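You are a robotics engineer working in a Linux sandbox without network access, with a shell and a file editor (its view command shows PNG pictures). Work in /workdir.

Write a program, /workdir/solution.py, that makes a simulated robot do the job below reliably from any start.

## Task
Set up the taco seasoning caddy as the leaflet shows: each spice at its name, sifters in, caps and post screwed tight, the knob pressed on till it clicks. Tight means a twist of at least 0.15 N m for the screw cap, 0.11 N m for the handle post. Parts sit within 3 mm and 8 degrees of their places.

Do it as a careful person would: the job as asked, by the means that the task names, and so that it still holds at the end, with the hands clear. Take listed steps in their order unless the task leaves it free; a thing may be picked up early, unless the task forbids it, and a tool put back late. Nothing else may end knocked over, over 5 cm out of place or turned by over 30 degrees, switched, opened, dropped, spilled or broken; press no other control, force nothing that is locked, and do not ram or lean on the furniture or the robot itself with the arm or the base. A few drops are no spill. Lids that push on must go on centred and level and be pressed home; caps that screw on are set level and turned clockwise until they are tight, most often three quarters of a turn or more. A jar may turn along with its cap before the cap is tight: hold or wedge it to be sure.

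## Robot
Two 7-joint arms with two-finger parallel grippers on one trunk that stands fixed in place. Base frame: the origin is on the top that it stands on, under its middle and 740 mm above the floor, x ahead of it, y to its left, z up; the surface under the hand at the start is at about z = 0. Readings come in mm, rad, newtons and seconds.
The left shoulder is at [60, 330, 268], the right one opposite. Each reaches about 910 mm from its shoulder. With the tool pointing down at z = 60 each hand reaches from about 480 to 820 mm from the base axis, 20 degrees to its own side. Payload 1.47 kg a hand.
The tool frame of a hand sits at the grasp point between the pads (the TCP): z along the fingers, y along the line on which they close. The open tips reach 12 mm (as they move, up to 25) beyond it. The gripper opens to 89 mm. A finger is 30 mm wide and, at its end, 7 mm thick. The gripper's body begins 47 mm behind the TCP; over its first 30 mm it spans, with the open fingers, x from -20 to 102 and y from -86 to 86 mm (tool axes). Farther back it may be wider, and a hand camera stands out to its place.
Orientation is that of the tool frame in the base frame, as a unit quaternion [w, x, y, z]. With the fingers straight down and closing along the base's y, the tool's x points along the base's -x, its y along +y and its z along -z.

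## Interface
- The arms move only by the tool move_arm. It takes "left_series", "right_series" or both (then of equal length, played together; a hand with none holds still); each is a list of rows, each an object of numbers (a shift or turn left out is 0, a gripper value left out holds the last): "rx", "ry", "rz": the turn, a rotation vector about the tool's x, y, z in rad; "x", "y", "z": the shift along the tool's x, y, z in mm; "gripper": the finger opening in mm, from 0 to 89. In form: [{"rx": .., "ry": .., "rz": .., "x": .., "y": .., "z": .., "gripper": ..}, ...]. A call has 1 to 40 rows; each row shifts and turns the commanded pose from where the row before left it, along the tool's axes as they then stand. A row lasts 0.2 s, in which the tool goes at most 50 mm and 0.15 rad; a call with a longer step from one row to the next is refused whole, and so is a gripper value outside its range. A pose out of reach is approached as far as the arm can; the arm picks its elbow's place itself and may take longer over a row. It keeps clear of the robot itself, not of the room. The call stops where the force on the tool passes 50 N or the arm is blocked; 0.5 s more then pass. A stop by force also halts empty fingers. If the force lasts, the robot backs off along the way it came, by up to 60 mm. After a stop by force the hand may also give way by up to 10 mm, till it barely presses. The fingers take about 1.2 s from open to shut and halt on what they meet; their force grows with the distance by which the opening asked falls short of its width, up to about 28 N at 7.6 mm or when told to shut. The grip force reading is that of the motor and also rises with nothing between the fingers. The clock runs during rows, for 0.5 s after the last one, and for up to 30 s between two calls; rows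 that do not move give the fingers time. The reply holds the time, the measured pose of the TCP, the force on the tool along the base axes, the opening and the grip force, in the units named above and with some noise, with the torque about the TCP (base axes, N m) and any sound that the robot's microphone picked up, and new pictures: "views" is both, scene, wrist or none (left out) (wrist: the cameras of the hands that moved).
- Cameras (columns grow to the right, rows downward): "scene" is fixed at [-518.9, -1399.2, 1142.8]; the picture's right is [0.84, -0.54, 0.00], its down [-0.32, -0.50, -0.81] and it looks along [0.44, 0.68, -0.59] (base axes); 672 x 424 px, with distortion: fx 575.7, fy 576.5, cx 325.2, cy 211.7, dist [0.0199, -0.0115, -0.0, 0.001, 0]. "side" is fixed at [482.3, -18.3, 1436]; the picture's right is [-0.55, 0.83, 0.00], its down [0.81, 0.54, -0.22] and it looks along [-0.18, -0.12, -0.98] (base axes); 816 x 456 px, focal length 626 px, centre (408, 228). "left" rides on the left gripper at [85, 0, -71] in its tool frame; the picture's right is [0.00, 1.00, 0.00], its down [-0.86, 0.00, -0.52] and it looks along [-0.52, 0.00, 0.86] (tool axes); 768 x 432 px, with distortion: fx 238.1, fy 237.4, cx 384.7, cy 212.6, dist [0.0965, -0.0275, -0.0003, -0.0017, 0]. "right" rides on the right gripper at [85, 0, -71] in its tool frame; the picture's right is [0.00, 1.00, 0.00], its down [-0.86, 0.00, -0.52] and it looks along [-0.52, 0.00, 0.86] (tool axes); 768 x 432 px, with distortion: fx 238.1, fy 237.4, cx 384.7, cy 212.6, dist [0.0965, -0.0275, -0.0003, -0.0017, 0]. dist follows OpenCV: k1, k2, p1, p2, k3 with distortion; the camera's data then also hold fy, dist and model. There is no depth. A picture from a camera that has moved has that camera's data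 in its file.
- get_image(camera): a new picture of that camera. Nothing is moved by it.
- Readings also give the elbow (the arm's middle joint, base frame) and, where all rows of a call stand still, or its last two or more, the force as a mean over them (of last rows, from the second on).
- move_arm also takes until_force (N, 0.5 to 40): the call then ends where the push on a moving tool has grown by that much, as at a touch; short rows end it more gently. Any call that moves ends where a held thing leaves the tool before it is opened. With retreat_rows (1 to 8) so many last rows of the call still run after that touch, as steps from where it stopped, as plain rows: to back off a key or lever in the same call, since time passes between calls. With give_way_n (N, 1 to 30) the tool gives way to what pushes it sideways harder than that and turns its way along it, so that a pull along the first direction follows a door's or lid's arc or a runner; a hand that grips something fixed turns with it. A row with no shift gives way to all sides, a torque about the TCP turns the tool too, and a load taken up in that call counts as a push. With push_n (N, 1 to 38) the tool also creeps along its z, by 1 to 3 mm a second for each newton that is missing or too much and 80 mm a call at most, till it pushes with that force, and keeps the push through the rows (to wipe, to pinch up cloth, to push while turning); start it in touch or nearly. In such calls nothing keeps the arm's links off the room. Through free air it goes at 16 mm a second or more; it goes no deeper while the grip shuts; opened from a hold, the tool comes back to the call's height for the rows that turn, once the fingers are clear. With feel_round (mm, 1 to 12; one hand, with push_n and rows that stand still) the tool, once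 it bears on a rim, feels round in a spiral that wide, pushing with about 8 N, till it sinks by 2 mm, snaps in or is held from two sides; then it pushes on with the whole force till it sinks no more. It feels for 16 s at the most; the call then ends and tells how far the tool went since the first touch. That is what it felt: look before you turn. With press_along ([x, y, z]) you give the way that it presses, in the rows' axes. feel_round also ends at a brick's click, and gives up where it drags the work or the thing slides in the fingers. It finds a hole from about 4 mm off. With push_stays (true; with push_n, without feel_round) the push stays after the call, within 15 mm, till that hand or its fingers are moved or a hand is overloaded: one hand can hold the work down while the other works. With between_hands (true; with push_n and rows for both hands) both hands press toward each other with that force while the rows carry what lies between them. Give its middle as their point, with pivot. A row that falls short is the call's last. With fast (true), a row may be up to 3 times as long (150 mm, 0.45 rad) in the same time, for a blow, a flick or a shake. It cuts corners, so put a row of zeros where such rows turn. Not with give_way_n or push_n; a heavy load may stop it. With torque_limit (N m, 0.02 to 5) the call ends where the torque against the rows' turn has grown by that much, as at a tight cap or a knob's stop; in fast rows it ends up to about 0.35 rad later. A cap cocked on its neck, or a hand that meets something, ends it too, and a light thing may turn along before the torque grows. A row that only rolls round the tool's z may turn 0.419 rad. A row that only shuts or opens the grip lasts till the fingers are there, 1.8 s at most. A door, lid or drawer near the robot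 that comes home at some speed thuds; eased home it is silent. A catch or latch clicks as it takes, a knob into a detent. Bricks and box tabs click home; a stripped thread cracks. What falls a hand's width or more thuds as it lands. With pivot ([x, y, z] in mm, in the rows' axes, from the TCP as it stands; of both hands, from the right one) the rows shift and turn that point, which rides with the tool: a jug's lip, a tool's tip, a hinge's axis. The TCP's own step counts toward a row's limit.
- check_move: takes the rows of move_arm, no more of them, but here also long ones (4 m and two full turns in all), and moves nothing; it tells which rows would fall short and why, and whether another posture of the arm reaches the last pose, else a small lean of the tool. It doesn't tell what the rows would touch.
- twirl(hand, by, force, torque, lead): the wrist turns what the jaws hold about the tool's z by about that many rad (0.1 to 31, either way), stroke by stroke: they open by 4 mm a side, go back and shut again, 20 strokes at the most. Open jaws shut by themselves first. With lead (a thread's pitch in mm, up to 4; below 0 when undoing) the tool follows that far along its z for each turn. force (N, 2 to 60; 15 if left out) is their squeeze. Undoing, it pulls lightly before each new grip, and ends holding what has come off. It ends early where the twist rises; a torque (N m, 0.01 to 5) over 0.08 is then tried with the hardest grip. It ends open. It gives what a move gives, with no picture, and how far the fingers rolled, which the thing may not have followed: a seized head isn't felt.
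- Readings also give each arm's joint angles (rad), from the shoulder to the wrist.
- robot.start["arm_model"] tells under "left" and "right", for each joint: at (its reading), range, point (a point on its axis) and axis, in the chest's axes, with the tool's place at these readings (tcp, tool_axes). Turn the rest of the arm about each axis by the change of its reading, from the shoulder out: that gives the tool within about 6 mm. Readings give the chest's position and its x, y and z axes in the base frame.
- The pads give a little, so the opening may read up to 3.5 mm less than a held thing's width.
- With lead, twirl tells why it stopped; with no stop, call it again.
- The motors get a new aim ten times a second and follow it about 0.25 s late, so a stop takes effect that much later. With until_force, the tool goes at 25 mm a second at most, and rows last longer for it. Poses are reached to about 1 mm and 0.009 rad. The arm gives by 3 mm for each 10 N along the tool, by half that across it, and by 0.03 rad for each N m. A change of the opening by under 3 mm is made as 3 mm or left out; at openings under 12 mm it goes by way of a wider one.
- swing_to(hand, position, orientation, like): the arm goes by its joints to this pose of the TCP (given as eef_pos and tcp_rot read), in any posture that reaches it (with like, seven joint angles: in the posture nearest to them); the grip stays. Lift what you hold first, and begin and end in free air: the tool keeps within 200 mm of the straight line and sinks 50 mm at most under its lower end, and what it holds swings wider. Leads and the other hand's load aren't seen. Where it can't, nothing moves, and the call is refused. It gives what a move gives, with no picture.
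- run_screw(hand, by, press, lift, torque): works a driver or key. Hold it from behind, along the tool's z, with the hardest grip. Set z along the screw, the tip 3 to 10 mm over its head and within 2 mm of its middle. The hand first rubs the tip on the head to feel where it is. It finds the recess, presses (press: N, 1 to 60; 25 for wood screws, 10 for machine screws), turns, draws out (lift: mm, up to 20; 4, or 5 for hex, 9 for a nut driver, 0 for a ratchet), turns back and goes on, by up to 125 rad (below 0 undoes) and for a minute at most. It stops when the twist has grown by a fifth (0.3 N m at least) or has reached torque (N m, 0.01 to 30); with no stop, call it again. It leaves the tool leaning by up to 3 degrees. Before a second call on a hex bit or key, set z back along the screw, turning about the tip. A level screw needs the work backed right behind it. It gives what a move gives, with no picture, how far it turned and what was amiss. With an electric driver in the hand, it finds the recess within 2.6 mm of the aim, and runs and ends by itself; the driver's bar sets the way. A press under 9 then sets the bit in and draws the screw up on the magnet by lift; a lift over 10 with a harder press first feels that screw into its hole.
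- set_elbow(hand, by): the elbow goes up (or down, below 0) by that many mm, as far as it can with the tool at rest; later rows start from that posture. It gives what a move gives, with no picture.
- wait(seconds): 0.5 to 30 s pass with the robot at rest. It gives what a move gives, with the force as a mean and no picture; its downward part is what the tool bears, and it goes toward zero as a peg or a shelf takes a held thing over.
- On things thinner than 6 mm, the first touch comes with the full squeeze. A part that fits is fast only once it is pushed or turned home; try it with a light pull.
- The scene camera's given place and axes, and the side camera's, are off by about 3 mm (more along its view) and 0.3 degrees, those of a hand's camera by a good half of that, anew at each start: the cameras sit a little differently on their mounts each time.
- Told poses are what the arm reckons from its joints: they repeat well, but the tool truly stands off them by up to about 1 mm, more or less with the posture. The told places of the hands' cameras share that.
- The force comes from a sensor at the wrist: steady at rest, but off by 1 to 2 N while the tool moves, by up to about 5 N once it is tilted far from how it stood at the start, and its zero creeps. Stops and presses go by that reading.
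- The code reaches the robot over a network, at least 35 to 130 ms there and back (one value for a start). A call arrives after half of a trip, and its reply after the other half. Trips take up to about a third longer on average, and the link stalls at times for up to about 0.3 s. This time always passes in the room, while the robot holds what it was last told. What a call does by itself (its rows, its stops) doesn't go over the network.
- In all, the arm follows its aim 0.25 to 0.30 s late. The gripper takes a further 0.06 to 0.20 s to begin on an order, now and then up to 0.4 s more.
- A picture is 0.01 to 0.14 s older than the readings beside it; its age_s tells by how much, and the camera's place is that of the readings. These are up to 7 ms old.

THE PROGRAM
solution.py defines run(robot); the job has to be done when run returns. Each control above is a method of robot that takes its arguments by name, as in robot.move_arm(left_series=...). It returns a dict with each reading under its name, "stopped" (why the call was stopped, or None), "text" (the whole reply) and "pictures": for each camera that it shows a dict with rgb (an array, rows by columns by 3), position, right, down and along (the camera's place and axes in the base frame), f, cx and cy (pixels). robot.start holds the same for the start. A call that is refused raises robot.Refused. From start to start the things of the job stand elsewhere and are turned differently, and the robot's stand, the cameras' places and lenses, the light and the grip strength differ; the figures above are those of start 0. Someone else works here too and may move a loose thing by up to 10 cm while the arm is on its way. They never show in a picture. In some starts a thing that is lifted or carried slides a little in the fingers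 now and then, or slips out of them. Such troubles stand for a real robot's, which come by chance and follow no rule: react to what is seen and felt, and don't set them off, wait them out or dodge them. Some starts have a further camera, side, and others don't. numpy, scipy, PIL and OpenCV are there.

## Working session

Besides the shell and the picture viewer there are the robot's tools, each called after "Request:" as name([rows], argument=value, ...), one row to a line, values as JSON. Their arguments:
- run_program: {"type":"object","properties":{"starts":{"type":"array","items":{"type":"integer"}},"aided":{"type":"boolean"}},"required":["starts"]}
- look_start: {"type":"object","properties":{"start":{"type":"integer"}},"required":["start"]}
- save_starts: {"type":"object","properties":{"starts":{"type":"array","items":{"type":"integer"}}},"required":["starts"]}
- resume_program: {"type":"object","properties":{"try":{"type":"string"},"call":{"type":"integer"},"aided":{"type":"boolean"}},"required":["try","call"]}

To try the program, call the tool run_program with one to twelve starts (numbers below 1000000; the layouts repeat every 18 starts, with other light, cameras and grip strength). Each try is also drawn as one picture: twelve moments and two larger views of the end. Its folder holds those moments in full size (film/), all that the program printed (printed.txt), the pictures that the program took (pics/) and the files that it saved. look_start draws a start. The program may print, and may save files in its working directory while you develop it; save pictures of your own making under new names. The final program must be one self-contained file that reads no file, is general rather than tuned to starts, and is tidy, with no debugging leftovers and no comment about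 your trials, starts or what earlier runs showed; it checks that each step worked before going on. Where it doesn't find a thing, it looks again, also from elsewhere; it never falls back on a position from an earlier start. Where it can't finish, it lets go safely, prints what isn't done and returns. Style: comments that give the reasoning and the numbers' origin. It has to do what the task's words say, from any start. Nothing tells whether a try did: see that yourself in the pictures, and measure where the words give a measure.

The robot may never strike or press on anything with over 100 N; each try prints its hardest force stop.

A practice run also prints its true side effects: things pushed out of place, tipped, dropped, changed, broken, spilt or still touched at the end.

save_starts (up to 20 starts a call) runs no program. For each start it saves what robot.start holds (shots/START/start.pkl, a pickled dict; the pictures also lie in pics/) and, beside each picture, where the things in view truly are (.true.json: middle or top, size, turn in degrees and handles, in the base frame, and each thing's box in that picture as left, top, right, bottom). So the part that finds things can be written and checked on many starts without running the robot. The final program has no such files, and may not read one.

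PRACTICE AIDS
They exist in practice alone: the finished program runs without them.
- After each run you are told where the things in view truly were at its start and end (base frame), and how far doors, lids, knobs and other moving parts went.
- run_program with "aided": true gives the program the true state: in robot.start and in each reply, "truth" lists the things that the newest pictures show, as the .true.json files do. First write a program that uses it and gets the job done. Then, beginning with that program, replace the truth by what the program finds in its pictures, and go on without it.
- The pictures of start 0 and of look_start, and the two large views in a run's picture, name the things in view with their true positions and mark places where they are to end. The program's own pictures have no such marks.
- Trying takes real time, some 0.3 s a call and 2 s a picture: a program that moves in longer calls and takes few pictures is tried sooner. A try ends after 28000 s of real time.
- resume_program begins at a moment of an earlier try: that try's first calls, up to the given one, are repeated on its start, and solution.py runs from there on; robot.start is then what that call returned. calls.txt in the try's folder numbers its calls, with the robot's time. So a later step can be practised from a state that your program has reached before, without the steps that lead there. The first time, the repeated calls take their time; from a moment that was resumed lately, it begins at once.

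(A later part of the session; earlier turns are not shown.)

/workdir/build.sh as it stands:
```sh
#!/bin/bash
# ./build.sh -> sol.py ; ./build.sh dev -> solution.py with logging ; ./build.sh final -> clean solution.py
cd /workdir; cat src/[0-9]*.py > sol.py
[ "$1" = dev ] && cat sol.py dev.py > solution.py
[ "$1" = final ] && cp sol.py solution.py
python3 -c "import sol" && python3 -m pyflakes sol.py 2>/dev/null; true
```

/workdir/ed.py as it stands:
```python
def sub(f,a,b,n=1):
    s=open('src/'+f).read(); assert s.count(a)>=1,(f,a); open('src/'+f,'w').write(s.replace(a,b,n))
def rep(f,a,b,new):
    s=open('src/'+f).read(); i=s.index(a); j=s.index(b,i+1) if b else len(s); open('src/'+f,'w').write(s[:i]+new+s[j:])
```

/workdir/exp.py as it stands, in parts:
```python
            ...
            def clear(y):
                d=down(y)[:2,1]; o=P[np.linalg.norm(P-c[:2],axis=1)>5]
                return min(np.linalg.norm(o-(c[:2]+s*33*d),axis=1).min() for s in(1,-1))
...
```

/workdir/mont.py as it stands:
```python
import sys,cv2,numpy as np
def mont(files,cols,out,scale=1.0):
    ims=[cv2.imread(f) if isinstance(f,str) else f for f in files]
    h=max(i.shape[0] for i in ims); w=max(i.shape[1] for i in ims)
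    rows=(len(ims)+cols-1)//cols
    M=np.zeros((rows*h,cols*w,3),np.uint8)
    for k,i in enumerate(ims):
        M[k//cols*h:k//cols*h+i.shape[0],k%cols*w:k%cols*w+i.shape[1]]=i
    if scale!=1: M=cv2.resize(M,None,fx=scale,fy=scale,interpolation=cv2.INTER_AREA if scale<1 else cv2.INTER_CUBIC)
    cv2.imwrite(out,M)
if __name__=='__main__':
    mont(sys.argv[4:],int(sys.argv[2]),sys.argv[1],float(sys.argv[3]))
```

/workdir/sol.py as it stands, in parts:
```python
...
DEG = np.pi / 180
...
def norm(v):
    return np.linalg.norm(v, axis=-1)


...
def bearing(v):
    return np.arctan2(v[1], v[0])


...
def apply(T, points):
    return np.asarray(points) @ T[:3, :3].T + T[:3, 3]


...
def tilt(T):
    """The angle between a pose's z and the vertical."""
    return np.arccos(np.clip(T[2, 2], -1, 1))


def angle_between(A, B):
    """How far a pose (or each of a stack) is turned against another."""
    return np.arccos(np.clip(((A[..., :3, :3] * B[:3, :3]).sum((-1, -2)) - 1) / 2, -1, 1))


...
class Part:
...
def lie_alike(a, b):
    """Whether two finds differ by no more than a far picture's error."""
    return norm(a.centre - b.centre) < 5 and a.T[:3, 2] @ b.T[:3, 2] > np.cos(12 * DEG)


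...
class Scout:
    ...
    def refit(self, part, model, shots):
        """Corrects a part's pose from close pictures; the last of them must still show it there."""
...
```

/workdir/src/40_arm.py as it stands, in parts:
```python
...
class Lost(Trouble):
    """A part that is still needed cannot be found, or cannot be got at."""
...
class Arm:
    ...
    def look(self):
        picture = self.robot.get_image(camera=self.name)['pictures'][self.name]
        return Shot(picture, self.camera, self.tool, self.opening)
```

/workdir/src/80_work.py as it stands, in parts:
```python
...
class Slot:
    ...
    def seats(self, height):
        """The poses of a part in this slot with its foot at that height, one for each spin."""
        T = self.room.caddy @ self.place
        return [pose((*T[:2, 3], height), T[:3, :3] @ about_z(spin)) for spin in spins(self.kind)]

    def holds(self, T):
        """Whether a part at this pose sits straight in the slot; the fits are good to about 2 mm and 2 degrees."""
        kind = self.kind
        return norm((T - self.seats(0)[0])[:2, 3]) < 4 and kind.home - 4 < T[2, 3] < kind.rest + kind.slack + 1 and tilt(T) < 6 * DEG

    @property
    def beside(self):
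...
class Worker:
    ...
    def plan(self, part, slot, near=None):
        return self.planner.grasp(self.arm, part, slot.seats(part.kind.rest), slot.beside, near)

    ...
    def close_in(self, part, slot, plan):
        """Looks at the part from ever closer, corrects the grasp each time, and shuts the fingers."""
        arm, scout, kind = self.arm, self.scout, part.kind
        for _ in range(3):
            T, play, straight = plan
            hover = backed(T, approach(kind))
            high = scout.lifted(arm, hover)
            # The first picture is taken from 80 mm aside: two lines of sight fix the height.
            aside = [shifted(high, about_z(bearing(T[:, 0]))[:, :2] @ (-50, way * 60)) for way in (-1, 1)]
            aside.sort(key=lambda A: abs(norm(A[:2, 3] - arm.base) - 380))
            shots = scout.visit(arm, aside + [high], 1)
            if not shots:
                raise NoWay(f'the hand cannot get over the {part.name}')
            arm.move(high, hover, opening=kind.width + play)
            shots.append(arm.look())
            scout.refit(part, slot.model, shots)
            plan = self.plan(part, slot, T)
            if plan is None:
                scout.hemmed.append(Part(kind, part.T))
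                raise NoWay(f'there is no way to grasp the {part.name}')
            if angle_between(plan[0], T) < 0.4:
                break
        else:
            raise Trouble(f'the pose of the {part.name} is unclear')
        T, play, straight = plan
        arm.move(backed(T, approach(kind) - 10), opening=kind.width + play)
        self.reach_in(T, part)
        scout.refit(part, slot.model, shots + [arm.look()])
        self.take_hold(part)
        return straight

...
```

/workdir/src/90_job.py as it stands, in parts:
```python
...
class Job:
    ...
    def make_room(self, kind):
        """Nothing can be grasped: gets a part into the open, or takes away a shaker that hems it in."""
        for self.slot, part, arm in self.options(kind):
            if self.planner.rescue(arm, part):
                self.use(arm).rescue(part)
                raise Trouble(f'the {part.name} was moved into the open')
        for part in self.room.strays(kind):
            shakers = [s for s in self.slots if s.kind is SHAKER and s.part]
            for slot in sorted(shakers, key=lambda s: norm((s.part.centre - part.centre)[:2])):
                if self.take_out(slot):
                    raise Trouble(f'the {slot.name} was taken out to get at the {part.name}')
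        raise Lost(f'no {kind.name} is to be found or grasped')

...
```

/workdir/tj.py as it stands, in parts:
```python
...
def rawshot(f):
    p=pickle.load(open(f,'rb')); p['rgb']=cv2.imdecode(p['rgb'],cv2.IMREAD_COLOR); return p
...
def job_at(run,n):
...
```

```bash
cd /workdir && grep -v "   \. " runs/029_start455622/log.txt | cut -c1-230 | head -70
```

```text
[23 263s] find_furniture True (2.3s)
[31 279s] calibrate right [344.33, -0.33] 35.88 q 0.40 [-0.6 -0.1 -3.2] 
[40 294s] calibrate left [345.49, -0.23] 36.09 q 0.40 [ 0.4 -0.4  0.4] 
[40 294s] read_pockets True 0.71
[40 294s] take_stock PAPR[400,-39,62]/0/r11 OREG[409,192,29]/87/r10 GARL[399,41,63]/3/r10 CUMI[325,-60,64]/4/r9 CHIL[284,4,70]/4/r8 post[459,345,75]/0/r14. (9.0s)
[40 294s] take_stock sift[299,-353,14]/2/r13 sift[298,-203,15]/2/r12 sift[241,-289,14]/0/r11 sift[173,-227,7]/0/r9 sift[175,-147,8]/2/r9 cap[447,-190,19]/1/r13 cap[382,-190,19]/1/r13 cap[382,-265,19]/1/r13 cap[407,-397,15]/12/r12 
[40 294s] choose == CHILLI: CHILLI [283.5   4.3  70.1] left at [283.    2.9  90.7] yaw -89 slant 4 play 14 straight True 
[44 324s] refit CHILLI [280.5   0.6  63. ] tilt 0.0 q 0.26 last 0.20 err [0.5 0.6 0. ] chilli tilt 0 tints [38. 21.  2.  7.  0.] 
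[44 324s] plan CHILLI axis [-0. -0. 10.] x [10.   0.1  0. ] at [280.5   0.6  83.7] yaw -90 slant 0 play 14 straight True 
[47 329s] refit CHILLI [280.1  -0.9  63. ] tilt 0.0 q 0.42 last 0.50 err [ 0.1 -0.9  0. ] chilli tilt 0 tints [36. 23.  4.  4.  0.] 
[48 331s] take_hold CHILLI foot [ 1.6  0.  61.9] lean -0.2 
[50 332s] check_hold foot [ 1.6  0.  61.9] q 0.59 err [ 0.1 -0.3 -0.5] chilli tilt 0 
[52 334s] check_hold foot [ 1.6 -0.  61.9] q 0.55 err [-0.2 -0.1  0.4] chilli tilt 0 
[52 334s] follow_caddy True [345.94, 0.23] 36.17 q 0.46 
[54 337s] insert shaker foot at [-0.1  0.3 -0.1] 
[62 344s] follow_caddy True [345.84, -0.05] 36.10 q 0.51 
[62 344s] seat inspect new shaker off [ 0.8  0.  -0.4] tilt 0.5 q 0.52 rating 11.5 n 2 err [ 0.4 -0.9 -0.4] chilli tilt 0
[62 344s] choose == CUMIN: CUMIN [325.2 -59.9  64.4] left at [325.9 -61.1  85.1] yaw -21 slant 4 play 14 straight True 
[66 348s] refit CUMIN [328.6 -61.2  67.5] tilt 0.0 q 0.30 last 0.25 err [3.6 0.8 4.5] cumin tilt 0 tints [ 2. 10. 49.  1.  6.] 
[66 348s] plan CUMIN axis [ 0. -0. 10.] x [3.3 9.5 0. ] at [328.6 -61.2  88.2] yaw -19 slant 0 play 14 straight True 
[69 352s] refit CUMIN [327.3 -62.7  63. ] tilt 0.0 q 0.36 last 0.24 err [ 2.3 -0.7  0. ] cumin tilt 0 tints [ 2.  8. 51.  1.  6.] 
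[70 354s] take_hold CUMIN foot [-0.7  0.  67.5] lean 0.1 
[72 355s] check_hold foot [-0.7  0.  65.6] q 0.53 err [ 1.8 -0.7  0.9] cumin tilt 1 
[74 357s] check_hold foot [-0.7  0.  65.6] q 0.52 err [ 1.8 -0.8  0.9] cumin tilt 1 
[74 357s] follow_caddy True [345.59, 0.23] 36.06 q 0.43 
[76 360s] insert shaker foot at [1.  0.2 1.8] 
[84 368s] follow_caddy True [345.57, 0.18] 36.13 q 0.52 
[84 368s] seat inspect new shaker off [-0.6 -0.7 -0.1] tilt 0.2 q 0.48 rating 11.4 n 2 err [ 0.7 -0.  -0.1] cumin tilt 0
[84 368s] choose == GARLIC: GARLIC [398.5  40.6  63.4] left at [399.   39.5  84. ] yaw -53 slant 3 play 14 straight True 
[88 372s] refit GARLIC [399.1  39.   63. ] tilt 0.0 q 0.42 last 0.44 err [ 1.1 -0.   0. ] garlic tilt 0 tints [ 0.  0.  5. 89. 12.] 
[88 372s] plan GARLIC axis [-0. -0. 10.] x [8.2 5.7 0. ] at [399.1  39.   83.7] yaw -55 slant 0 play 14 straight True 
[91 376s] refit GARLIC [398.8  38.5  63. ] tilt 0.0 q 0.43 last 0.43 err [ 0.8 -0.5  0. ] garlic tilt 0 tints [ 0.  0.  8. 75. 17.] 
[92 378s] take_hold GARLIC foot [ 0.5  0.  62.2] lean -0.0 
[94 380s] check_hold foot [ 0.5 -0.  62.2] q 0.53 err [ 0.1 -0.2  0.3] garlic tilt 0 
[96 381s] check_hold foot [ 0.5 -0.  62.2] q 0.50 err [ 0.6 -0.8  0.3] garlic tilt 0 
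[96 381s] follow_caddy True [345.25, -0.1] 35.92 q 0.46 
[98 384s] insert shaker foot at [-0.5 -0.   0.1] 
[106 392s] follow_caddy True [345.42, -0.2] 35.88 q 0.51 
[106 392s] seat inspect new shaker off [-0.6 -0.2  0.3] tilt 0.1 q 0.50 rating 13.9 n 2 err [ 0.1 -0.6  0.3] garlic tilt 0
[106 392s] choose == OREGANO: OREGANO [409.  192.4  29. ] left at [405.4 207.   43.4] yaw -76 slant 27 play 14 straight False 
[110 396s] refit OREGANO [409.1 192.1  28. ] tilt 90.0 q 0.56 last 0.38 err [ 1.1 -0.9  0. ] oregano tilt 90 tints [ 0.  0.  1. 14. 64.] 
[110 396s] plan OREGANO axis [ 2.3 -9.7  0. ] x [  0.  -0. -10.] at [410.7 185.3  41.7] yaw -77 slant 0 play 14 straight False 
[116 402s] refit OREGANO [408.7 192.1  28.1] tilt 85.8 q 0.51 last 0.52 err [ 0.7 -0.9  0.1] oregano tilt 90 tints [ 0.  0.  1.  9. 77.] 
[116 402s] plan OREGANO axis [ 2.2 -9.7  0.7] x [  0.3  -0.7 -10. ] at [405.1 206.9  42.3] yaw -77 slant 26 play 14 straight False 
[122 407s] refit OREGANO [408.8 192.4  28. ] tilt 90.0 q 0.57 last 0.39 err [ 0.8 -0.6  0. ] oregano tilt 90 tints [ 0.  0.  1. 19. 63.] 
[122 407s] plan OREGANO axis [ 2.2 -9.7  0. ] x [  0.  -0. -10.] at [410.4 185.6  41.7] yaw -77 slant 0 play 14 straight False 
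[122 407s] TROUBLE in pick the pose of the OREGANO is unclear
the pose of the OREGANO is unclear; looking again
[142 429s] follow_caddy True [345.54, -0.46] 36.04 q 0.59 
[146 434s] follow_caddy True [345.52, -0.34] 36.00 q 0.55 
[146 434s] seat look_again new shaker off [-2.5 -5.4 -0.7] tilt 4.8 q 0.11 rating 2.0 n 2 err [44.2 59.  -0.8] chilli tilt 0
[146 434s] take_stock OREG[409,192,28]/86/r10 post[459,345,75]/0/r19. (19.5s)
[146 434s] choose == OREGANO: OREGANO [409.  192.   28.4] left at [405.5 206.7  42.7] yaw -77 slant 26 play 14 straight False 
[150 458s] refit OREGANO [409.  192.3  28. ] tilt 90.0 q 0.57 last 0.35 err [ 1.  -0.7  0. ] oregano tilt 90 tints [ 0.  0.  1. 17. 66.] 
[150 458s] plan OREGANO axis [ 2.3 -9.7  0. ] x [  0.  -0. -10.] at [410.5 185.5  41.7] yaw -77 slant 0 play 14 straight False 
[156 463s] refit OREGANO [408.7 192.3  28.1] tilt 86.3 q 0.52 last 0.51 err [ 0.7 -0.7  0.1] oregano tilt 90 tints [ 0.  0.  1. 10. 78.] 
[156 463s] plan OREGANO axis [ 2.3 -9.7  0.6] x [  0.2  -0.6 -10. ] at [405.3 207.   42.4] yaw -77 slant 26 play 14 straight False 
[162 468s] refit OREGANO [408.9 192.2  28. ] tilt 90.0 q 0.55 last 0.37 err [ 0.9 -0.8  0. ] oregano tilt 90 tints [ 0.  0.  1. 16. 65.] 
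[162 468s] plan OREGANO axis [ 2.2 -9.7  0. ] x [  0.  -0. -10.] at [410.4 185.4  41.7] yaw -77 slant 0 play 14 straight False 
[162 468s] TROUBLE in pick the pose of the OREGANO is unclear
the pose of the OREGANO is unclear; looking again
[182 489s] follow_caddy True [345.76, -0.34] 36.05 q 0.58 
[186 494s] follow_caddy True [345.54, -0.19] 36.05 q 0.55 
[186 494s] seat look_again new shaker off [ 0.9 -2.6 -0.1] tilt 1.4 q 0.09 rating 1.6 n 2 err [-72.1  21.8  -0.1] garlic tilt 0
[186 494s] take_stock OREG[409,192,28]/86/r6 post[459,345,74]/0/r18. (19.9s)
[186 494s] choose == OREGANO: OREGANO [409.1 191.9  28.3] left at [405.6 206.8  42.5] yaw -77 slant 26 play 14 straight False 
[190 519s] refit OREGANO [408.7 192.3  28. ] tilt 90.0 q 0.57 last 0.45 err [ 0.7 -0.7  0. ] oregano tilt 90 tints [ 0.  0.  1. 20. 64.] 
[190 519s] plan OREGANO axis [ 2.2 -9.7  0. ] x [  0.  -0. -10.] at [410.3 185.5  41.7] yaw -77 slant 0 play 14 straight False 
[196 524s] refit OREGANO [409.  191.8  28.3] tilt 85.6 q 0.52 last 0.51 err [ 1.  -1.2  0.3] oregano tilt 90 tints [ 0.  0.  1. 12. 80.] 
[196 524s] plan OREGANO axis [ 2.2 -9.7  0.8] x [  0.3  -0.7 -10. ] at [405.4 206.6  42.5] yaw -77 slant 26 play 14 straight False 
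```

```bash
cd /workdir && python3 - <<'EOF'
from ed import *
sub('80_work.py','''        arm, scout, kind = self.arm, self.scout, part.kind
        for _ in range(3):
            T, play, straight = plan
''','''        arm, scout, kind, sure = self.arm, self.scout, part.kind, False
        for _ in range(4):
            T, play, straight = plan
''')
sub('80_work.py','''            shots.append(arm.look())
            scout.refit(part, slot.model, shots)
''','''            shots.append(arm.look())
            if sure:
                break
            before = Part(kind, part.T)
            scout.refit(part, slot.model, shots)
''')
sub('80_work.py','''            if angle_between(plan[0], T) < 0.4:
                break
        else:''','''            if angle_between(plan[0], T) < 0.4:
                break
            # Quite another grasp has won. If the part lies as was thought, that was a near tie, which the
            # next look might turn back again; so this choice stands.
            sure = lie_alike(before, part)
        else:''')
sub('80_work.py','''        kind = self.kind
        return norm((T - self.seats(0)[0])[:2, 3]) < 4 and kind.home - 4 < T[2, 3] < kind.rest + kind.slack + 1 and tilt(T) < 6 * DEG
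''','''        kind = self.kind
        off = norm((apply(T, kind.middle) - self.seats(0)[0][:3, 3])[:2])
        return off < 4 and kind.home - 4 < T[2, 3] < kind.rest + kind.slack + 1 and tilt(T) < 6 * DEG
''')
sub('90_job.py','''        raise Lost(f'no {kind.name} is to be found or grasped')''','''        self.scout.doubts.clear()       # one of the finds that were doubted may be the true one
        raise Lost(f'no {kind.name} is to be found or grasped')''')
EOF
./build.sh dev; cat src/40_arm.py
```

```text
# ---------------------------------------------------------------- the arms

class Trouble(Exception):
    """A step did not go as meant; the step above it looks again and tries anew."""


class NoWay(Trouble):
    """The arm cannot get where it is wanted."""


class FellShort(NoWay):
    """The robot ended a move early, to keep clear of itself or at the end of its reach."""


class Lost(Trouble):
    """A part that is still needed cannot be found, or cannot be got at."""


DOWN = np.diag([1.0, -1.0, -1.0])       # fingers down, the camera on the side of +x


def pointing(p, yaw, lean=0.0):
    """A tool pose with the camera on the side of that bearing; a positive lean lifts the camera."""
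    return pose(p, about_z(yaw) @ DOWN @ turn((0, lean, 0)))


def yaw_of(T):
    """The yaw of a tool pose, whatever its lean."""
    return np.arctan2(T[1, 0] + T[0, 1], T[0, 0] - T[1, 1])


def backed(T, by):
    return T @ pose((0, 0, -by))


class Arm:
    def __init__(self, robot, name, readings):
        self.robot, self.name, self.readings = robot, name, readings
        self.side = 1 if name == 'left' else -1
        self.camera = Camera()
        self.held = None            # (part, its pose in the tool frame)
        self.pinched = 0.0          # the opening when it was taken
        self.slipped = None         # the same pair, after a slip
        self.heard = ''             # the replies' texts, kept for the sounds in them
        self.aim = self.tool        # rows count from the commanded pose, so it is kept track of
        model = robot.start['arm_model'][name]
        chest = pose(robot.start['chest position'], np.array(robot.start['chest axes']).T)
        self.rest, self.limits = np.array(model['at']), np.array(model['range'])
        self.points, self.axes = apply(chest, model['point']), unit(np.array(model['axis']) @ chest[:3, :3].T)
        self.rest_tool = chest @ pose(model['tcp'], np.array(model['tool_axes']).T)
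        self.base = self.points[0, :2]
        self.sense = np.sign(self.axes[0, 2])       # 1 if a clockwise turn of the hand, seen from above, raises the last joint

    @property
    def tool(self):
        w, x, y, z = self.readings[self.name + '_tcp_rot']
        return pose(self.readings[self.name + '_eef_pos'], Rotation.from_quat((x, y, z, w)).as_matrix())

    @property
    def opening(self):
        return self.readings[self.name + '_gripper_width']

    @property
    def joints(self):
        return np.array(self.readings[self.name + '_joint angles'])

    def forward(self, joints):
        """The tool's pose, and each joint's point and axis."""
        T, points, axes = np.eye(4), [], []
        for R, point, axis in zip(turn(self.axes * (joints - self.rest)[:, None]), self.points, self.axes):
            points.append(T[:3, :3] @ point + T[:3, 3])
            axes.append(T[:3, :3] @ axis)
            T = T @ pose(point - R @ point, R)
        return T @ self.rest_tool, np.array(points), np.array(axes)

    def solve(self, T, joints=None, roll=2.6):
        """Joint angles for a pose with the elbow straight up, or None if it is not well within reach.
        In rows the arm shifts its elbow and so its last joint by some 0.4 rad, and swings about
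        when that joint meets its end at 3.05: hence the limit on the roll."""
        fresh = joints is None
        if fresh:
            heading = bearing(apply(T, (0, 0, -200))[:2] - self.base)
            joints = (self.sense * heading, -0.1, 0, 2, 0, 1.2, self.sense * wrap(heading - yaw_of(T)))
        joints, used = np.array(joints, float), [0, 1, 3, 4, 5, 6]
        for _ in range(25):
            now, points, axes = self.forward(joints)
            error = np.r_[(T[:3, 3] - now[:3, 3]) / 300, turn_vector(T[:3, :3] @ now[:3, :3].T)]
            if np.abs(error).max() < 1e-3:
                break
            J = np.r_[np.cross(axes, now[:3, 3] - points).T / 300, axes.T][:, used]
            step = J.T @ np.linalg.solve(J @ J.T + 1e-4 * np.eye(6), error)
            joints[used] += step * min(1, 0.5 / np.abs(step).max())
        else:
            return None
        if fresh:
            joints[6] = wrap(joints[6])
        # A goal must leave more to spare than a pose on the way.
        spare = 0.12 if fresh else 0.01
        inside = (joints > self.limits[:, 0] + spare).all() and (joints < self.limits[:, 1] - spare).all()
        # Not stretched out (fourth joint), and the wrist not straight (sixth), where it would whip round.
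        bent = joints[3] > 0.6 + spare and joints[5] > 0.17 + spare
        # The robot lets no wrist or hand come within some 190 mm of the other arm's foot and shoulder.
        apart = norm(np.vstack([points[4:], T[:3, 3]])[:, :2] - self.base * (1, -1)).min() > 215
        return joints if inside and bent and apart and abs(joints[6]) < roll else None

    def call(self, control, **arguments):
        try:
            reply = getattr(self.robot, control)(**arguments)
        except self.robot.Refused as refusal:
            raise NoWay(f'{control} was refused: {refusal}') from None
        self.readings.update(reply)
        self.heard += reply['text']
        # Fingers that have closed further have lost the part, or hold it only by its neck.
        if self.held and ('left the tool' in (reply['stopped'] or '') or self.opening < self.pinched - 4):
            self.aim, self.slipped, self.held = self.tool, self.held, None
            raise Trouble(f'the {self.slipped[0].name} slipped in the fingers')
        return reply

    def rows(self, waypoints, step):
        """Straight rows from the commanded pose through the waypoints, within a row's 0.15 rad."""
        rows, now = [], self.aim
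        for T in waypoints:
            shift, spin = T[:3, 3] - now[:3, 3], turn_vector(now[:3, :3].T @ T[:3, :3])
            n = int(max(norm(shift) / step, norm(spin) / 0.145)) + 1
            for i in range(n):
                R = now[:3, :3] @ turn(spin * i / n)
                rows.append(dict(zip(('x', 'y', 'z', 'rx', 'ry', 'rz'), (np.r_[R.T @ shift, spin] / n).tolist())))
            now = T
        return rows

    def play(self, rows, **options):
        return self.call('move_arm', **{self.name + '_series': rows}, **options)

    def can_go(self, T):
        """Asks the robot, which knows its elbow's way and its own bulk better than solve does."""
        return 'fall short' not in self.robot.check_move(**{self.name + '_series': self.rows([T], 35)})['text']

    def move(self, *waypoints, step=35, opening=None):
        """Through free air."""
        rows = self.rows(waypoints, step)
        if opening is not None:
            rows[0]['gripper'] = float(opening)
        for i in range(0, len(rows), 40):
            reply = self.play(rows[i:i + 40])
            if reply['stopped']:
                self.aim = self.tool
                raise Trouble(reply['stopped'])
            if 'out of reach' in reply['text']:
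                break
        self.arrive(waypoints[-1])

    def rise(self, by):
        """Straight up, as far as the arm can."""
        with contextlib.suppress(FellShort):
            self.move(shifted(self.aim, by * UP), step=12)

    def arrive(self, goal):
        """Poses are reached to 1 mm and 0.009 rad; a greater miss means that the count was off."""
        miss = np.linalg.inv(goal) @ self.tool
        far, turned = norm(miss[:3, 3]), norm(turn_vector(miss[:3, :3]))
        self.aim = goal if far < 1.8 and turned < 0.014 else self.tool
        if far > 12 or turned > 0.1:
            raise FellShort(f'the {self.name} hand fell {far:.0f} mm short')

    def feel(self, shift, force):
        """Goes straight until it has gone all the way or meets that force; tells whether it touched."""
        start, way = self.aim, unit(shift)
        touched = bool(self.play(self.rows([shifted(start, shift)], max(5, norm(shift) / 39)), until_force=force)['stopped'])
        self.aim = shifted(start, way * ((self.tool - start)[:3, 3] @ way) if touched else shift)
        return touched

    def push(self, rows, force, **options):
        """Plays the rows while pressing straight down, however the hand leans."""
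        self.play(rows, push_n=force, press_along=(-self.aim[2, :3]).tolist(), **options)

    def ease(self, force):
        """Takes a push off again. The arm bends under a load, so that the commanded pose runs on by a
        good 0.5 mm for each newton; easing off on the spot brings the two together without dragging."""
        self.push([{}] * (4 + int(force / 6)), 2, give_way_n=1)
        self.aim = self.tool

    def swing(self, T, joints):
        x, y, z, w = Rotation.from_matrix(T[:3, :3]).as_quat().tolist()
        stopped = self.call('swing_to', hand=self.name, position=T[:3, 3].tolist(), orientation=[w, x, y, z],
                            like=joints.tolist())['stopped']
        if stopped:
            self.aim = self.tool
            raise Trouble(stopped)
        self.arrive(T)

    def grip(self, opening):
        self.play([{'gripper': float(opening)}])

    def hold(self, part, grasp):
        self.held, self.pinched = (part, grasp), self.opening

    def look(self):
        picture = self.robot.get_image(camera=self.name)['pictures'][self.name]
        return Shot(picture, self.camera, self.tool, self.opening)
```

Request:
resume_program(try="028_start455622", call=162, aided=true)

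```text
start 455622: the program ran to its end; ended at 993 s after 362 calls; force stops 0; side effects: none; picture: runs/030_start455622/film.png
truly, at the start (base frame, mm): chilli shaker middle [364.0, 345.0, 48.0], turned -85.0 degrees; cumin shaker middle [178.0, 339.0, 41.0], turned -46.0 degrees; paprika shaker middle [282.0, 235.0, 48.0], turned 19.0 degrees; garlic shaker middle [166.0, 219.0, 41.0], turned 124.0 degrees; oregano shaker middle [450.0, 272.0, 48.0], turned 87.0 degrees; sifter insert middle [299.0, -203.0, 14.0], turned 50.0 degrees; sifter insert middle [175.0, -147.0, 7.0], turned 120.0 degrees; sifter insert middle [242.0, -289.0, 14.0], turned -4.0 degrees; sifter insert middle [300.0, -353.0, 14.0], turned 89.0 degrees; sifter insert middle [174.0, -228.0, 7.0], turned -26.0 degrees; screw cap middle [383.0, -190.0, 19.0], turned -90.0 degrees; screw cap middle [383.0, -265.0, 19.0], turned -90.0 degrees; screw cap middle [408.0, -397.0, 15.0], turned 24.0 degrees; screw cap middle [448.0, -190.0, 19.0], turned -90.0 degrees; screw cap middle [474.0, -297.0, 19.0], turned -44.0 degrees; handle post middle [458.0, 345.0, 76.0], turned -93.0 degrees
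truly, at the end (base frame, mm): chilli shaker middle [280.0, 0.0, 63.0], turned -180.0 degrees; cumin shaker middle [325.0, -62.0, 63.0], turned 162.0 degrees; paprika shaker middle [399.0, -39.0, 63.0], turned -36.0 degrees; garlic shaker middle [398.0, 39.0, 63.0], turned 126.0 degrees; oregano shaker middle [678.0, 306.0, 21.0], turned 60.0 degrees; sifter insert middle [299.0, -203.0, 14.0], turned 50.0 degrees; sifter insert middle [175.0, -147.0, 7.0], turned 120.0 degrees; sifter insert middle [242.0, -289.0, 14.0], turned -4.0 degrees; sifter insert middle [300.0, -353.0, 14.0], turned 89.0 degrees; sifter insert middle [174.0, -228.0, 7.0], turned -26.0 degrees; screw cap middle [383.0, -190.0, 19.0], turned -90.0 degrees; screw cap middle [383.0, -265.0, 19.0], turned -90.0 degrees; screw cap middle [408.0, -397.0, 15.0], turned 24.0 degrees; screw cap middle [448.0, -190.0, 19.0], turned -90.0 degrees; screw cap middle [474.0, -297.0, 19.0], turned -44.0 degrees; handle post middle [458.0, 345.0, 76.0], turned -93.0 degrees
Not done: sifter of CHILLI, cap of CHILLI, sifter of PAPRIKA, cap of PAPRIKA, sifter of CU | [362 993s] END cpu 373 real 894 pics 163 MB 337 |  troubles 6
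```

```bash
cd /workdir && grep -v "   \. " runs/030_start455622/log.txt | grep -v follow_caddy | cut -c1-230 | sed -n 4,80p
```

```text
[40 296s] read_pockets True 0.73
[40 296s] take_stock PAPR[400,-40,62]/0/r11 GARL[399,40,62]/3/r11 OREG[409,192,30]/87/r10 CUMI[325,-60,64]/4/r9 CHIL[282,0,63]/2/r8 post[459,345,76]/0/r14. (11.0s)
[40 296s] take_stock sift[299,-353,14]/2/r13 sift[298,-203,15]/1/r13 sift[241,-289,14]/1/r12 sift[173,-227,7]/1/r9 sift[174,-147,8]/1/r9 cap[447,-190,19]/1/r14 cap[382,-190,19]/1/r13 cap[382,-265,19]/0/r13 cap[407,-397,15]/12/r13 
[40 296s] choose == OREGANO: OREGANO [409.3 192.2  30.1] left at [405.4 206.7  44.6] yaw -76 slant 27 play 14 straight False 
[44 331s] refit OREGANO [409.  192.3  28.6] tilt 87.8 q 0.56 last 0.56 err [ 1.  -0.7  0.6] oregano tilt 90 tints [ 0.  0.  1. 21. 62.] 
[44 331s] plan OREGANO axis [ 2.2 -9.7  0.4] x [  0.3  -0.3 -10. ] at [410.2 186.   42.6] yaw -77 slant 2 play 14 straight False 
[53 340s] refit OREGANO [409.  192.7  28. ] tilt 90.0 q 0.54 last 0.24 err [ 1.  -0.3  0. ] oregano tilt 90 tints [ 0.  0.  1. 10. 66.] 
[54 342s] take_hold OREGANO foot [-48.1   0.   13.3] lean 92.1 
[59 354s] TROUBLE in advance the OREGANO was set down for a better grasp
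the OREGANO was set down for a better grasp; looking again
[83 379s] seat look_again new shaker off [ 1.1 -3.5 -0.1] tilt 2.8 q 0.10 rating 1.7 n 2 err [-72.5  21.6  -0.2] garlic tilt 0
[83 379s] take_stock OREG[585,323,22]/89/r16 post[458,345,75]/0/r19. (22.6s)
[83 379s] choose == OREGANO: OREGANO [584.5 322.8  21.6] left at [587.5 341.3  28.7] yaw -99 slant 59 play 14 straight True 
[87 410s] TROUBLE in refit the OREGANO is not where it was seen
the OREGANO is not where it was seen; looking again
[116 442s] seat look_again new shaker off [ 1.9 -3.3 -0.8] tilt 2.6 q 0.10 rating 1.7 n 2 err [-71.8  21.5  -0.9] garlic tilt 0
[116 442s] take_stock OREG[679,307,21]/88/r18 post[458,345,75]/0/r19. (25.7s)
[116 442s] choose NONE 
[161 528s] take_stock OREG[679,307,20]/89/r13. (46.1s)
[161 528s] choose NONE 
[161 528s] rescue left OREGANO [678.8 306.6  20.5] axis [2.  9.8 0.3] None (1.7s)
[161 528s] TROUBLE in advance no shaker is to be found or grasped
no shaker is to be found or grasped; looking again
[182 586s] seat look_again new shaker off [ 3.8 -0.2  0.9] tilt 3.7 q 0.13 rating 2.6 n 2 err [-72.4  21.7   0.8] garlic tilt 0
[182 586s] take_stock OREG[679,307,20]/89/r13 sift[298,-203,14]/1/r17 sift[241,-289,14]/0/r15 sift[300,-352,18]/14/r14 sift[174,-147,7]/2/r13 sift[173,-227,7]/1/r12 cap[447,-190,19]/1/r22 cap[382,-190,19]/1/r19 cap[382,-265,19]/1/
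[182 586s] choose NONE 
[227 675s] take_stock OREG[679,307,21]/89/r13. (41.1s)
[227 675s] choose NONE 
[227 675s] rescue left OREGANO [679.  306.5  20.5] axis [2.1 9.8 0.2] None (1.8s)
[227 675s] TROUBLE in advance no shaker is to be found or grasped
no shaker is to be found or grasped; looking again
[248 733s] seat look_again new shaker off [ 1.8 -3.5 -1.4] tilt 2.9 q 0.10 rating 1.7 n 2 err [-72.3  21.6  -1.5] garlic tilt 0
[248 733s] take_stock OREG[678,307,21]/89/r12 post[459,345,75]/0/r15. (21.3s)
[248 733s] choose NONE 
[293 812s] take_stock OREG[679,307,21]/88/r13. (45.5s)
[293 812s] choose NONE 
[293 812s] rescue left OREGANO [679.  306.9  20.5] axis [1.9 9.8 0.3] None (1.8s)
[293 812s] TROUBLE in advance no shaker is to be found or grasped
no shaker is to be found or grasped; looking again
[314 869s] seat look_again new shaker off [-2.  -2.9  3.2] tilt 3.4 q 0.14 rating 2.7 n 2 err [44.3 60.4  3.1] chilli tilt 0
[314 869s] take_stock OREG[679,307,21]/88/r13 sift[298,-203,14]/0/r17 sift[241,-289,14]/0/r14 sift[299,-353,14]/2/r14 sift[174,-147,7]/2/r13 sift[173,-227,7]/0/r12 cap[447,-190,19]/1/r21 cap[382,-190,19]/1/r19 cap[382,-265,19]/1/r
[314 869s] choose NONE 
[359 956s] take_stock OREG[679,307,21]/89/r13. (49.4s)
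[359 956s] choose NONE 
[359 956s] rescue left OREGANO [678.7 306.6  20.5] axis [2.  9.8 0.2] None (1.9s)
[359 956s] TROUBLE in advance no shaker is to be found or grasped
Stopped: no shaker is to be found or grasped
Not done: sifter of CHILLI, cap of CHILLI, sifter of PAPRIKA, cap of PAPRIKA, sifter of CUMIN, cap of CUMIN, sifter of GARLIC, cap of GARLIC, OREGANO, sifter of OREGANO, cap of OREGANO, post, knob
[362 993s] END cpu 373 real 894 pics 163 MB 337
```

```bash
cd /workdir && awk -F'[][ ]' '$2>=53 && $2<=90' runs/030_start455622/log.txt | grep "   \. " | cut -c1-170 | (head -8; echo ...; tail -5); cat > t61.py <<'EOF'
from tp import *
run='runs/030_start455622'
fs=sorted(glob.glob(run+'/s[0-9]*.pkl'))
tiles=[]
for f in fs:
    n=int(f[-8:-4])
    if 60<=n<=116:
        p=rawshot(f); t=[t for t in p['truth'] or [] if 'oregano' in t['name']]
        print(n,p['tool'][:3,3].round(),t and (t[0]['centre'],t[0].get('turn')))
for n in (85,87):
    f=[x for x in fs if int(x[-8:-4])==n]
    if f: tiles.append(rawshot(f[0])['rgb'])
for n in (90,92,94,96,98,100):
    f=[x for x in fs if int(x[-8:-4])>=n][0]; tiles.append(rawshot(f)['rgb'])
tiles=tiles[:4]
Image.fromarray(np.vstack([np.hstack(tiles[:2]),np.hstack(tiles[2:4])])).save('tmp/v.png')
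job,p=job_at(run,161); print(job.room.leaflet[:3,3],bearing(job.room.leaflet[:,0])/DEG, job.left.base)
EOF
python3 t61.py
```

```text
[54 342s]    . l move_ 1  [410.8, 186.4, 43.1] F [0.1, 0.1, 0.0] w 42.6 j3,7 [0.11, -0.99] 
[55 343s]    . l move_ 3  [410.2, 186.6, 67.9] F [-0.1, 0.5, -0.5] w 42.6 j3,7 [0.112, -0.998] 
[56 349s]    . l move_ 24  [584.8, 330.2, 56.5] F [0.1, 0.2, -0.4] w 42.6 j3,7 [-0.291, 1.323] 
[57 351s]    . l move_ 11 {'until_force': 3} [584.9, 330.2, 36.4] F [-0.2, 0.6, 0.5] w 42.2 j3,7 [-0.279, 1.312] stopped in row 7 (left hand): TOUCH
[58 352s]    . l move_ 1  [585.0, 330.2, 36.3] F [0.3, 0.3, 0.1] w 51.3 j3,7 [-0.279, 1.312] 
[59 354s]    . l move_ 5  [584.7, 327.9, 105.1] F [0.1, 0.3, 0.1] w 51.3 j3,7 [-0.312, 1.351] 
[60 355s]    . l move_ 1  [584.7, 328.0, 105.2] F [0.4, 0.3, 0.1] w 63.1 j3,7 [-0.311, 1.351] 
[61 357s]    . l move_ 6  [584.6, 327.9, 165.5] F [0.1, 0.5, 0.1] w 63.1 j3,7 [-0.325, 1.374] 
...
62 [585. 328. 166.] ([584.0, 323.0, 21.0], None)
67 [600. 349. 176.] ([584.0, 323.0, 21.0], None)
69 [576. 305. 175.] ([584.0, 323.0, 21.0], None)
71 [340. 626. 205.] ([584.0, 323.0, 21.0], None)
73 [341. 477. 206.] ([584.0, 323.0, 21.0], None)
75 [340. 326. 205.] ([584.0, 323.0, 21.0], None)
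77 [340. 177. 206.] ([584.0, 323.0, 21.0], None)
79 [340.  26. 205.] ([584.0, 323.0, 21.0], None)
81 [321.  39. 175.] ([584.0, 323.0, 21.0], None)
83 [350.  68. 175.] ([584.0, 323.0, 21.0], None)
85 [546. 458. 195.] ([584.0, 323.0, 21.0], None)
87 [598. 400.  64.] ([635.0, 314.0, 21.0], None)
90 [597. 400. 124.] ([678.0, 306.0, 21.0], None)
96 [614. 381. 176.] ([678.0, 306.0, 21.0], None)
102 [609. 421. 176.] ([678.0, 306.0, 21.0], None)
104 [340. 626. 206.] ([678.0, 306.0, 21.0], None)
106 [340. 476. 206.] ([678.0, 306.0, 21.0], None)
108 [340. 327. 205.] ([678.0, 306.0, 21.0], None)
110 [340. 177. 205.] ([678.0, 306.0, 21.0], None)
112 [340.  27. 205.] ([678.0, 306.0, 21.0], None)
114 [321.  38. 175.] ([678.0, 306.0, 21.0], None)
116 [350.  67. 176.] ([678.0, 306.0, 21.0], None)
[536.16664477  -3.75981175   0.        ] -0.26632005211796406 [ 59.868 329.924]
```

View /workdir/tmp/v.png

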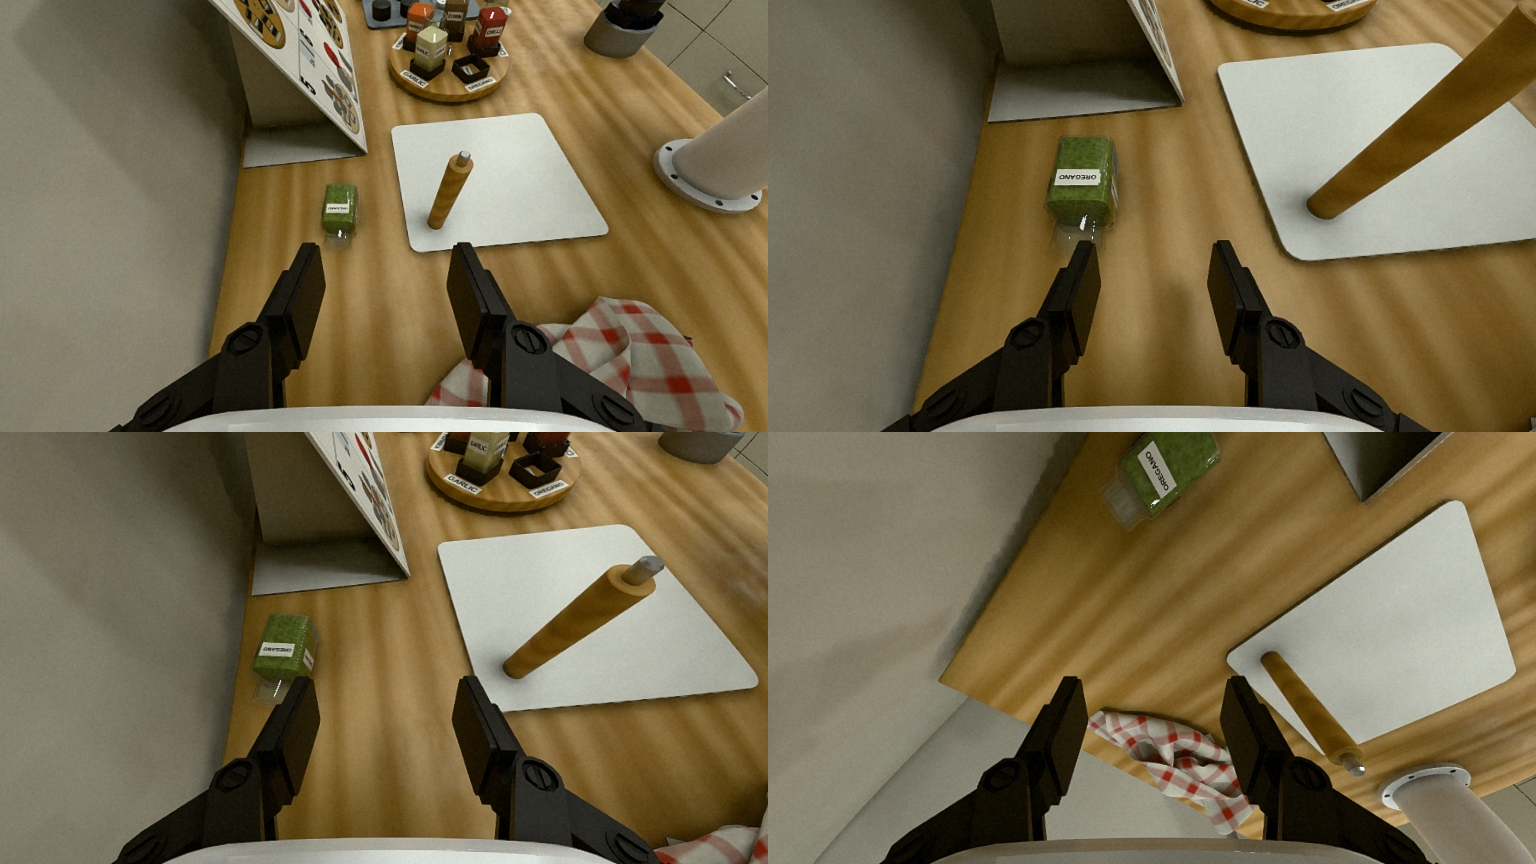

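```bash
cd /workdir && nproc && free -g | head -2 && cat t55.py | head -40; cat t31.py | head -50; cat tl.py
```

```text
2
               total        used        free      shared  buff/cache   available
Mem:               3           0           3           0           0           3
# Monte Carlo, quick: flat parts in the bare caddy's middle; is there a grasp or a rescue?
from fake import *
rng=np.random.default_rng(int(sys.argv[1])); N=int(sys.argv[2]); kinds=[KD[k] for k in sys.argv[3].split(',')]
cnt={}
for it in range(N):
    run=rng.choice(['016_start0','016_start3','016_start8','016_start5','016_start7'])
    job,p=job_at('runs/'+run,50); room=job.room; kind=kinds[it%len(kinds)]
    room.parts=[q for q in room.parts if q not in room.mounted and q.kind is not POST]; room.mounted={}
    a=Slot(room,POST,'p',np.eye(4)); slot=Slot(room,kind,'k',np.eye(4),a)
    if kind is KNOB: a.finish(Part(POST,np.eye(4)))
    part=next(q for q in room.parts if q.kind is kind)
    while True:
        r,a=rng.uniform(0,float(os.environ.get('R',45))),rng.uniform(0,6.3); xy=room.caddy[:2,3]+r*np.array([np.cos(a),np.sin(a)])
        tl=rng.choice([0,180,90,20,45,160,60,120]); az=rng.uniform(0,6.3)
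        R=about_z(az)@turn((0,tl*DEG,0))
        part.T=pose((*xy,22)-R@kind.middle*(1,1,0)-UP*(kind.hull@R[2]).min(),R)
        for up in range(0,9,2):
            pts=held_balls(part,shifted(part.T,up*UP)); pts=np.vstack([pts,np.c_[apply(shifted(part.T,up*UP),np.outer([kind.height/2],UP)),np.full(1,min(kind.radius,kind.height/2))]])
            if clearance(pts,np.eye(4),room.things([part]))[0]>-0.5: break
        else: continue
        part.T=shifted(part.T,up*UP); break
    if os.environ.get('I') and str(it) not in os.environ['I'].split(','): continue
    arm=job.right; set_tool(job,'right',pointing((300,-580,240),-30*DEG),opening=60); t=time.time()
    res='snatch' if job.planner.snatch(arm,part) else 'grasp' if job.workers[arm].plan(part,slot) else 'shove' if job.planner.shove(arm,part) else 'BAD'
    cnt[res]=cnt.get(res,0)+1
    if res=='BAD' or os.environ.get('V'): print(res,it,run[-1],kind.name,f'r{r:.0f} a{(a-bearing(room.caddy[:,0]))/DEG%72:.0f} tilt {tl} axis-radial {wrap(az-a)/DEG:.0f} up {up} z {part.centre[2]:.0f}',f'{time.time()-t:.1f}s',flush=True)
print(cnt)
# Monte Carlo: a part fallen in among the shakers
from fake import *
rng=np.random.default_rng(int(sys.argv[1])); N=int(sys.argv[2]); kinds=[KD[k] for k in sys.argv[3].split(',')]
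for it in range(N):
    run=rng.choice(['016_start0','016_start3','016_start8','016_start5','016_start7'])
    job,p=job_at('runs/'+run,50); room=job.room; kind=kinds[it%len(kinds)]
    room.parts=[q for q in room.parts if q not in room.mounted]; room.mounted={}
    slots=[]
    for k in range(5):
        a=Slot(room,SHAKER,'j%d'%k,POCKETS[k]); b=Slot(room,SIFTER,'s',POCKETS[k],a); slots+=[a,b,Slot(room,CAP,'c',POCKETS[k],b)]
    a=Slot(room,POST,'p',np.eye(4)); slots+=[a,Slot(room,KNOB,'k',np.eye(4),a)]; job.slots=slots
    for kk in KINDS:
        ss=[s for s in slots if s.kind is kk]; ps=[q for q in room.parts if q.kind is kk]; rng.shuffle(ss); rng.shuffle(ps)
        ps+=[Part(kk,np.eye(4)) for _ in range(len(ss)-len(ps))]
        for s,q in list(zip(ss,ps))[:-1 if kk is kind else None]: s.fill(q,kk.home); s.done=True
        if kk is kind: slot,part=ss[-1],ps[len(ss)-1]; break
    arm=job.left if kind in (SHAKER,POST) else job.right
    if part not in room.parts: room.parts.append(part)
    while True:
        r,a=rng.uniform(0,float(os.environ.get('R',105))),rng.uniform(0,6.3); xy=room.caddy[:2,3]+r*np.array([np.cos(a),np.sin(a)])
        tl=rng.choice([20,25,30,80,100] if kind is POST else [0,180,90,20,45,160,60,120])
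        R=about_z(rng.uniform(0,6.3))@turn((0,tl*DEG,0))
        part.T=pose((*xy,22)-R@kind.middle*(1,1,0)-UP*(kind.hull@R[2]).min(),R)
        for up in range(0,17,2):
            pts=held_balls(part,shifted(part.T,up*UP)); pts=np.vstack([pts,np.c_[apply(shifted(part.T,up*UP),np.outer(np.linspace(kind.radius,kind.height-kind.radius,12) if not kind.flat else [kind.height/2],UP)),np.full(1 if kind.flat else 12,min(kind.radius,kind.height/2))]])
            if clearance(pts,np.eye(4),room.things([part]))[0]>-0.5: break
        else: continue
        part.T=shifted(part.T,up*UP); break
    if os.environ.get('I') and str(it) not in os.environ['I'].split(','): continue
    f=Fake(job); job.scout.refit=lambda *a:None; job.arm=arm; f.part=part; t=time.time()
    for a_ in job.arms:
        a_.robot=f; a_.look=lambda:None; w=job.workers[a_]; w.check_hold=lambda s:None
        set_tool(job,a_.name,pointing((300,a_.side*580,240),a_.side*30*DEG),opening=60)
        def feel(shift,force,arm=a_): arm.move(shifted(arm.aim,(-20*UP if arm.held else shift))); return False
        a_.feel=feel
        def pick(p,*a,op=w.pick): f.part=p; return op(p,*a)
        w.pick=pick
        def resc(p,op=w.rescue,arm=a_):
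            f.part=p; out.append('shove' if job.planner.rescue(arm,p)[2] is not None else 'snatch'); op(p); out.append(str(p.centre.round()))
        w.rescue=resc
    out=[]; ok=False
    for step in range(7):
        try:
            c=job.choose(kind)
            if c:
                w=job.use(c[2])
                st=w.pick(part,slot,c[3]); out.append(f'{c[2].name} grasp slant {180-tilt(w.arm.tool)/DEG:.0f} st {st}'); w.lay_down(); ok=True; break
            job.make_room(kind)
        except Trouble as e:
            out.append(str(e)[4:26]+(f' {job.arm.name[0]}{f.part.centre[:2].round()}' if 'taken out' in str(e) else ''))
# offline test helpers
import pickle, glob, time, sys
from sol import *
from mont import mont
RUNS=sorted(glob.glob('/workdir/runs/013_start*'))
def tool_of(st,h):
    q=st[h+'_tcp_rot']; return pose(st[h+'_eef_pos'],Rotation.from_quat([*q[1:],q[0]]).as_matrix())
def load(f,cam=None,h=None):
    p=pickle.load(open(f,'rb')); st=p['state']
    if h is None: h=min(('left','right'),key=lambda h:norm(np.array(st[h+'_eef_pos'])-p['position']))
    s=Shot(p,cam or Camera(),tool_of(st,h),st[h+'_gripper_width']); s.truth=p.get('truth'); s.state=st; s.name=f
    return s
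def draw(shot,items,scale=3,box=None,mask=False):
    im=cv2.resize(shot.rgb[:,:,::-1],None,fx=scale,fy=scale,interpolation=cv2.INTER_CUBIC)
    im=np.uint8(255*(im/255.)**0.7)
    if mask:
        m=cv2.resize(np.uint8(shot.depth<5000),None,fx=scale,fy=scale,interpolation=cv2.INTER_NEAREST)
        im[cv2.morphologyEx(m,cv2.MORPH_GRADIENT,np.ones((2,2)))>0]=(255,0,255)
    for model,T in items:
        uv,n,w,c=shot.project(model,(shot.view@T)[None]); r=shot.response(uv,n,c)[0]
        for p,ww,rr in zip(uv[0],w[0],r):
            if ww>0: cv2.circle(im,tuple((((p+.5)*scale-.5)*16).astype(int)),20,(0,255,0) if rr>0.3 else (255,0,0) if rr>0 else (0,0,255),-1,cv2.LINE_AA,4)
    if box is not None:
        c,r=box; u,v=(shot.pixels(c)*scale).astype(int); r=int(r*scale*238/apply(shot.view,c)[2])
        im=cv2.getRectSubPix(im,(2*r,2*r),(float(u),float(v)))
    return im
np.set_printoptions(suppress=True,linewidth=200)
KIND={'shaker':'jar','insert':'sifter','cap':'cap','post':'post'}
def kind_of(t): return KIND[t['name'].split()[-1]]
def tpose(t):
    return pose(np.array(t['centre'],float)-[0,0,t['size'][2]/2],about_z(t['yaw']*DEG))
def cam_of(run,h):
    c=Camera(); c.mount=pickle.load(open('/workdir/tmp/cal.pkl','rb'))[run[-3:],h][0]; return c
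KD=dict(jar=SHAKER,sifter=SIFTER,cap=CAP,post=POST,knob=KNOB)
```

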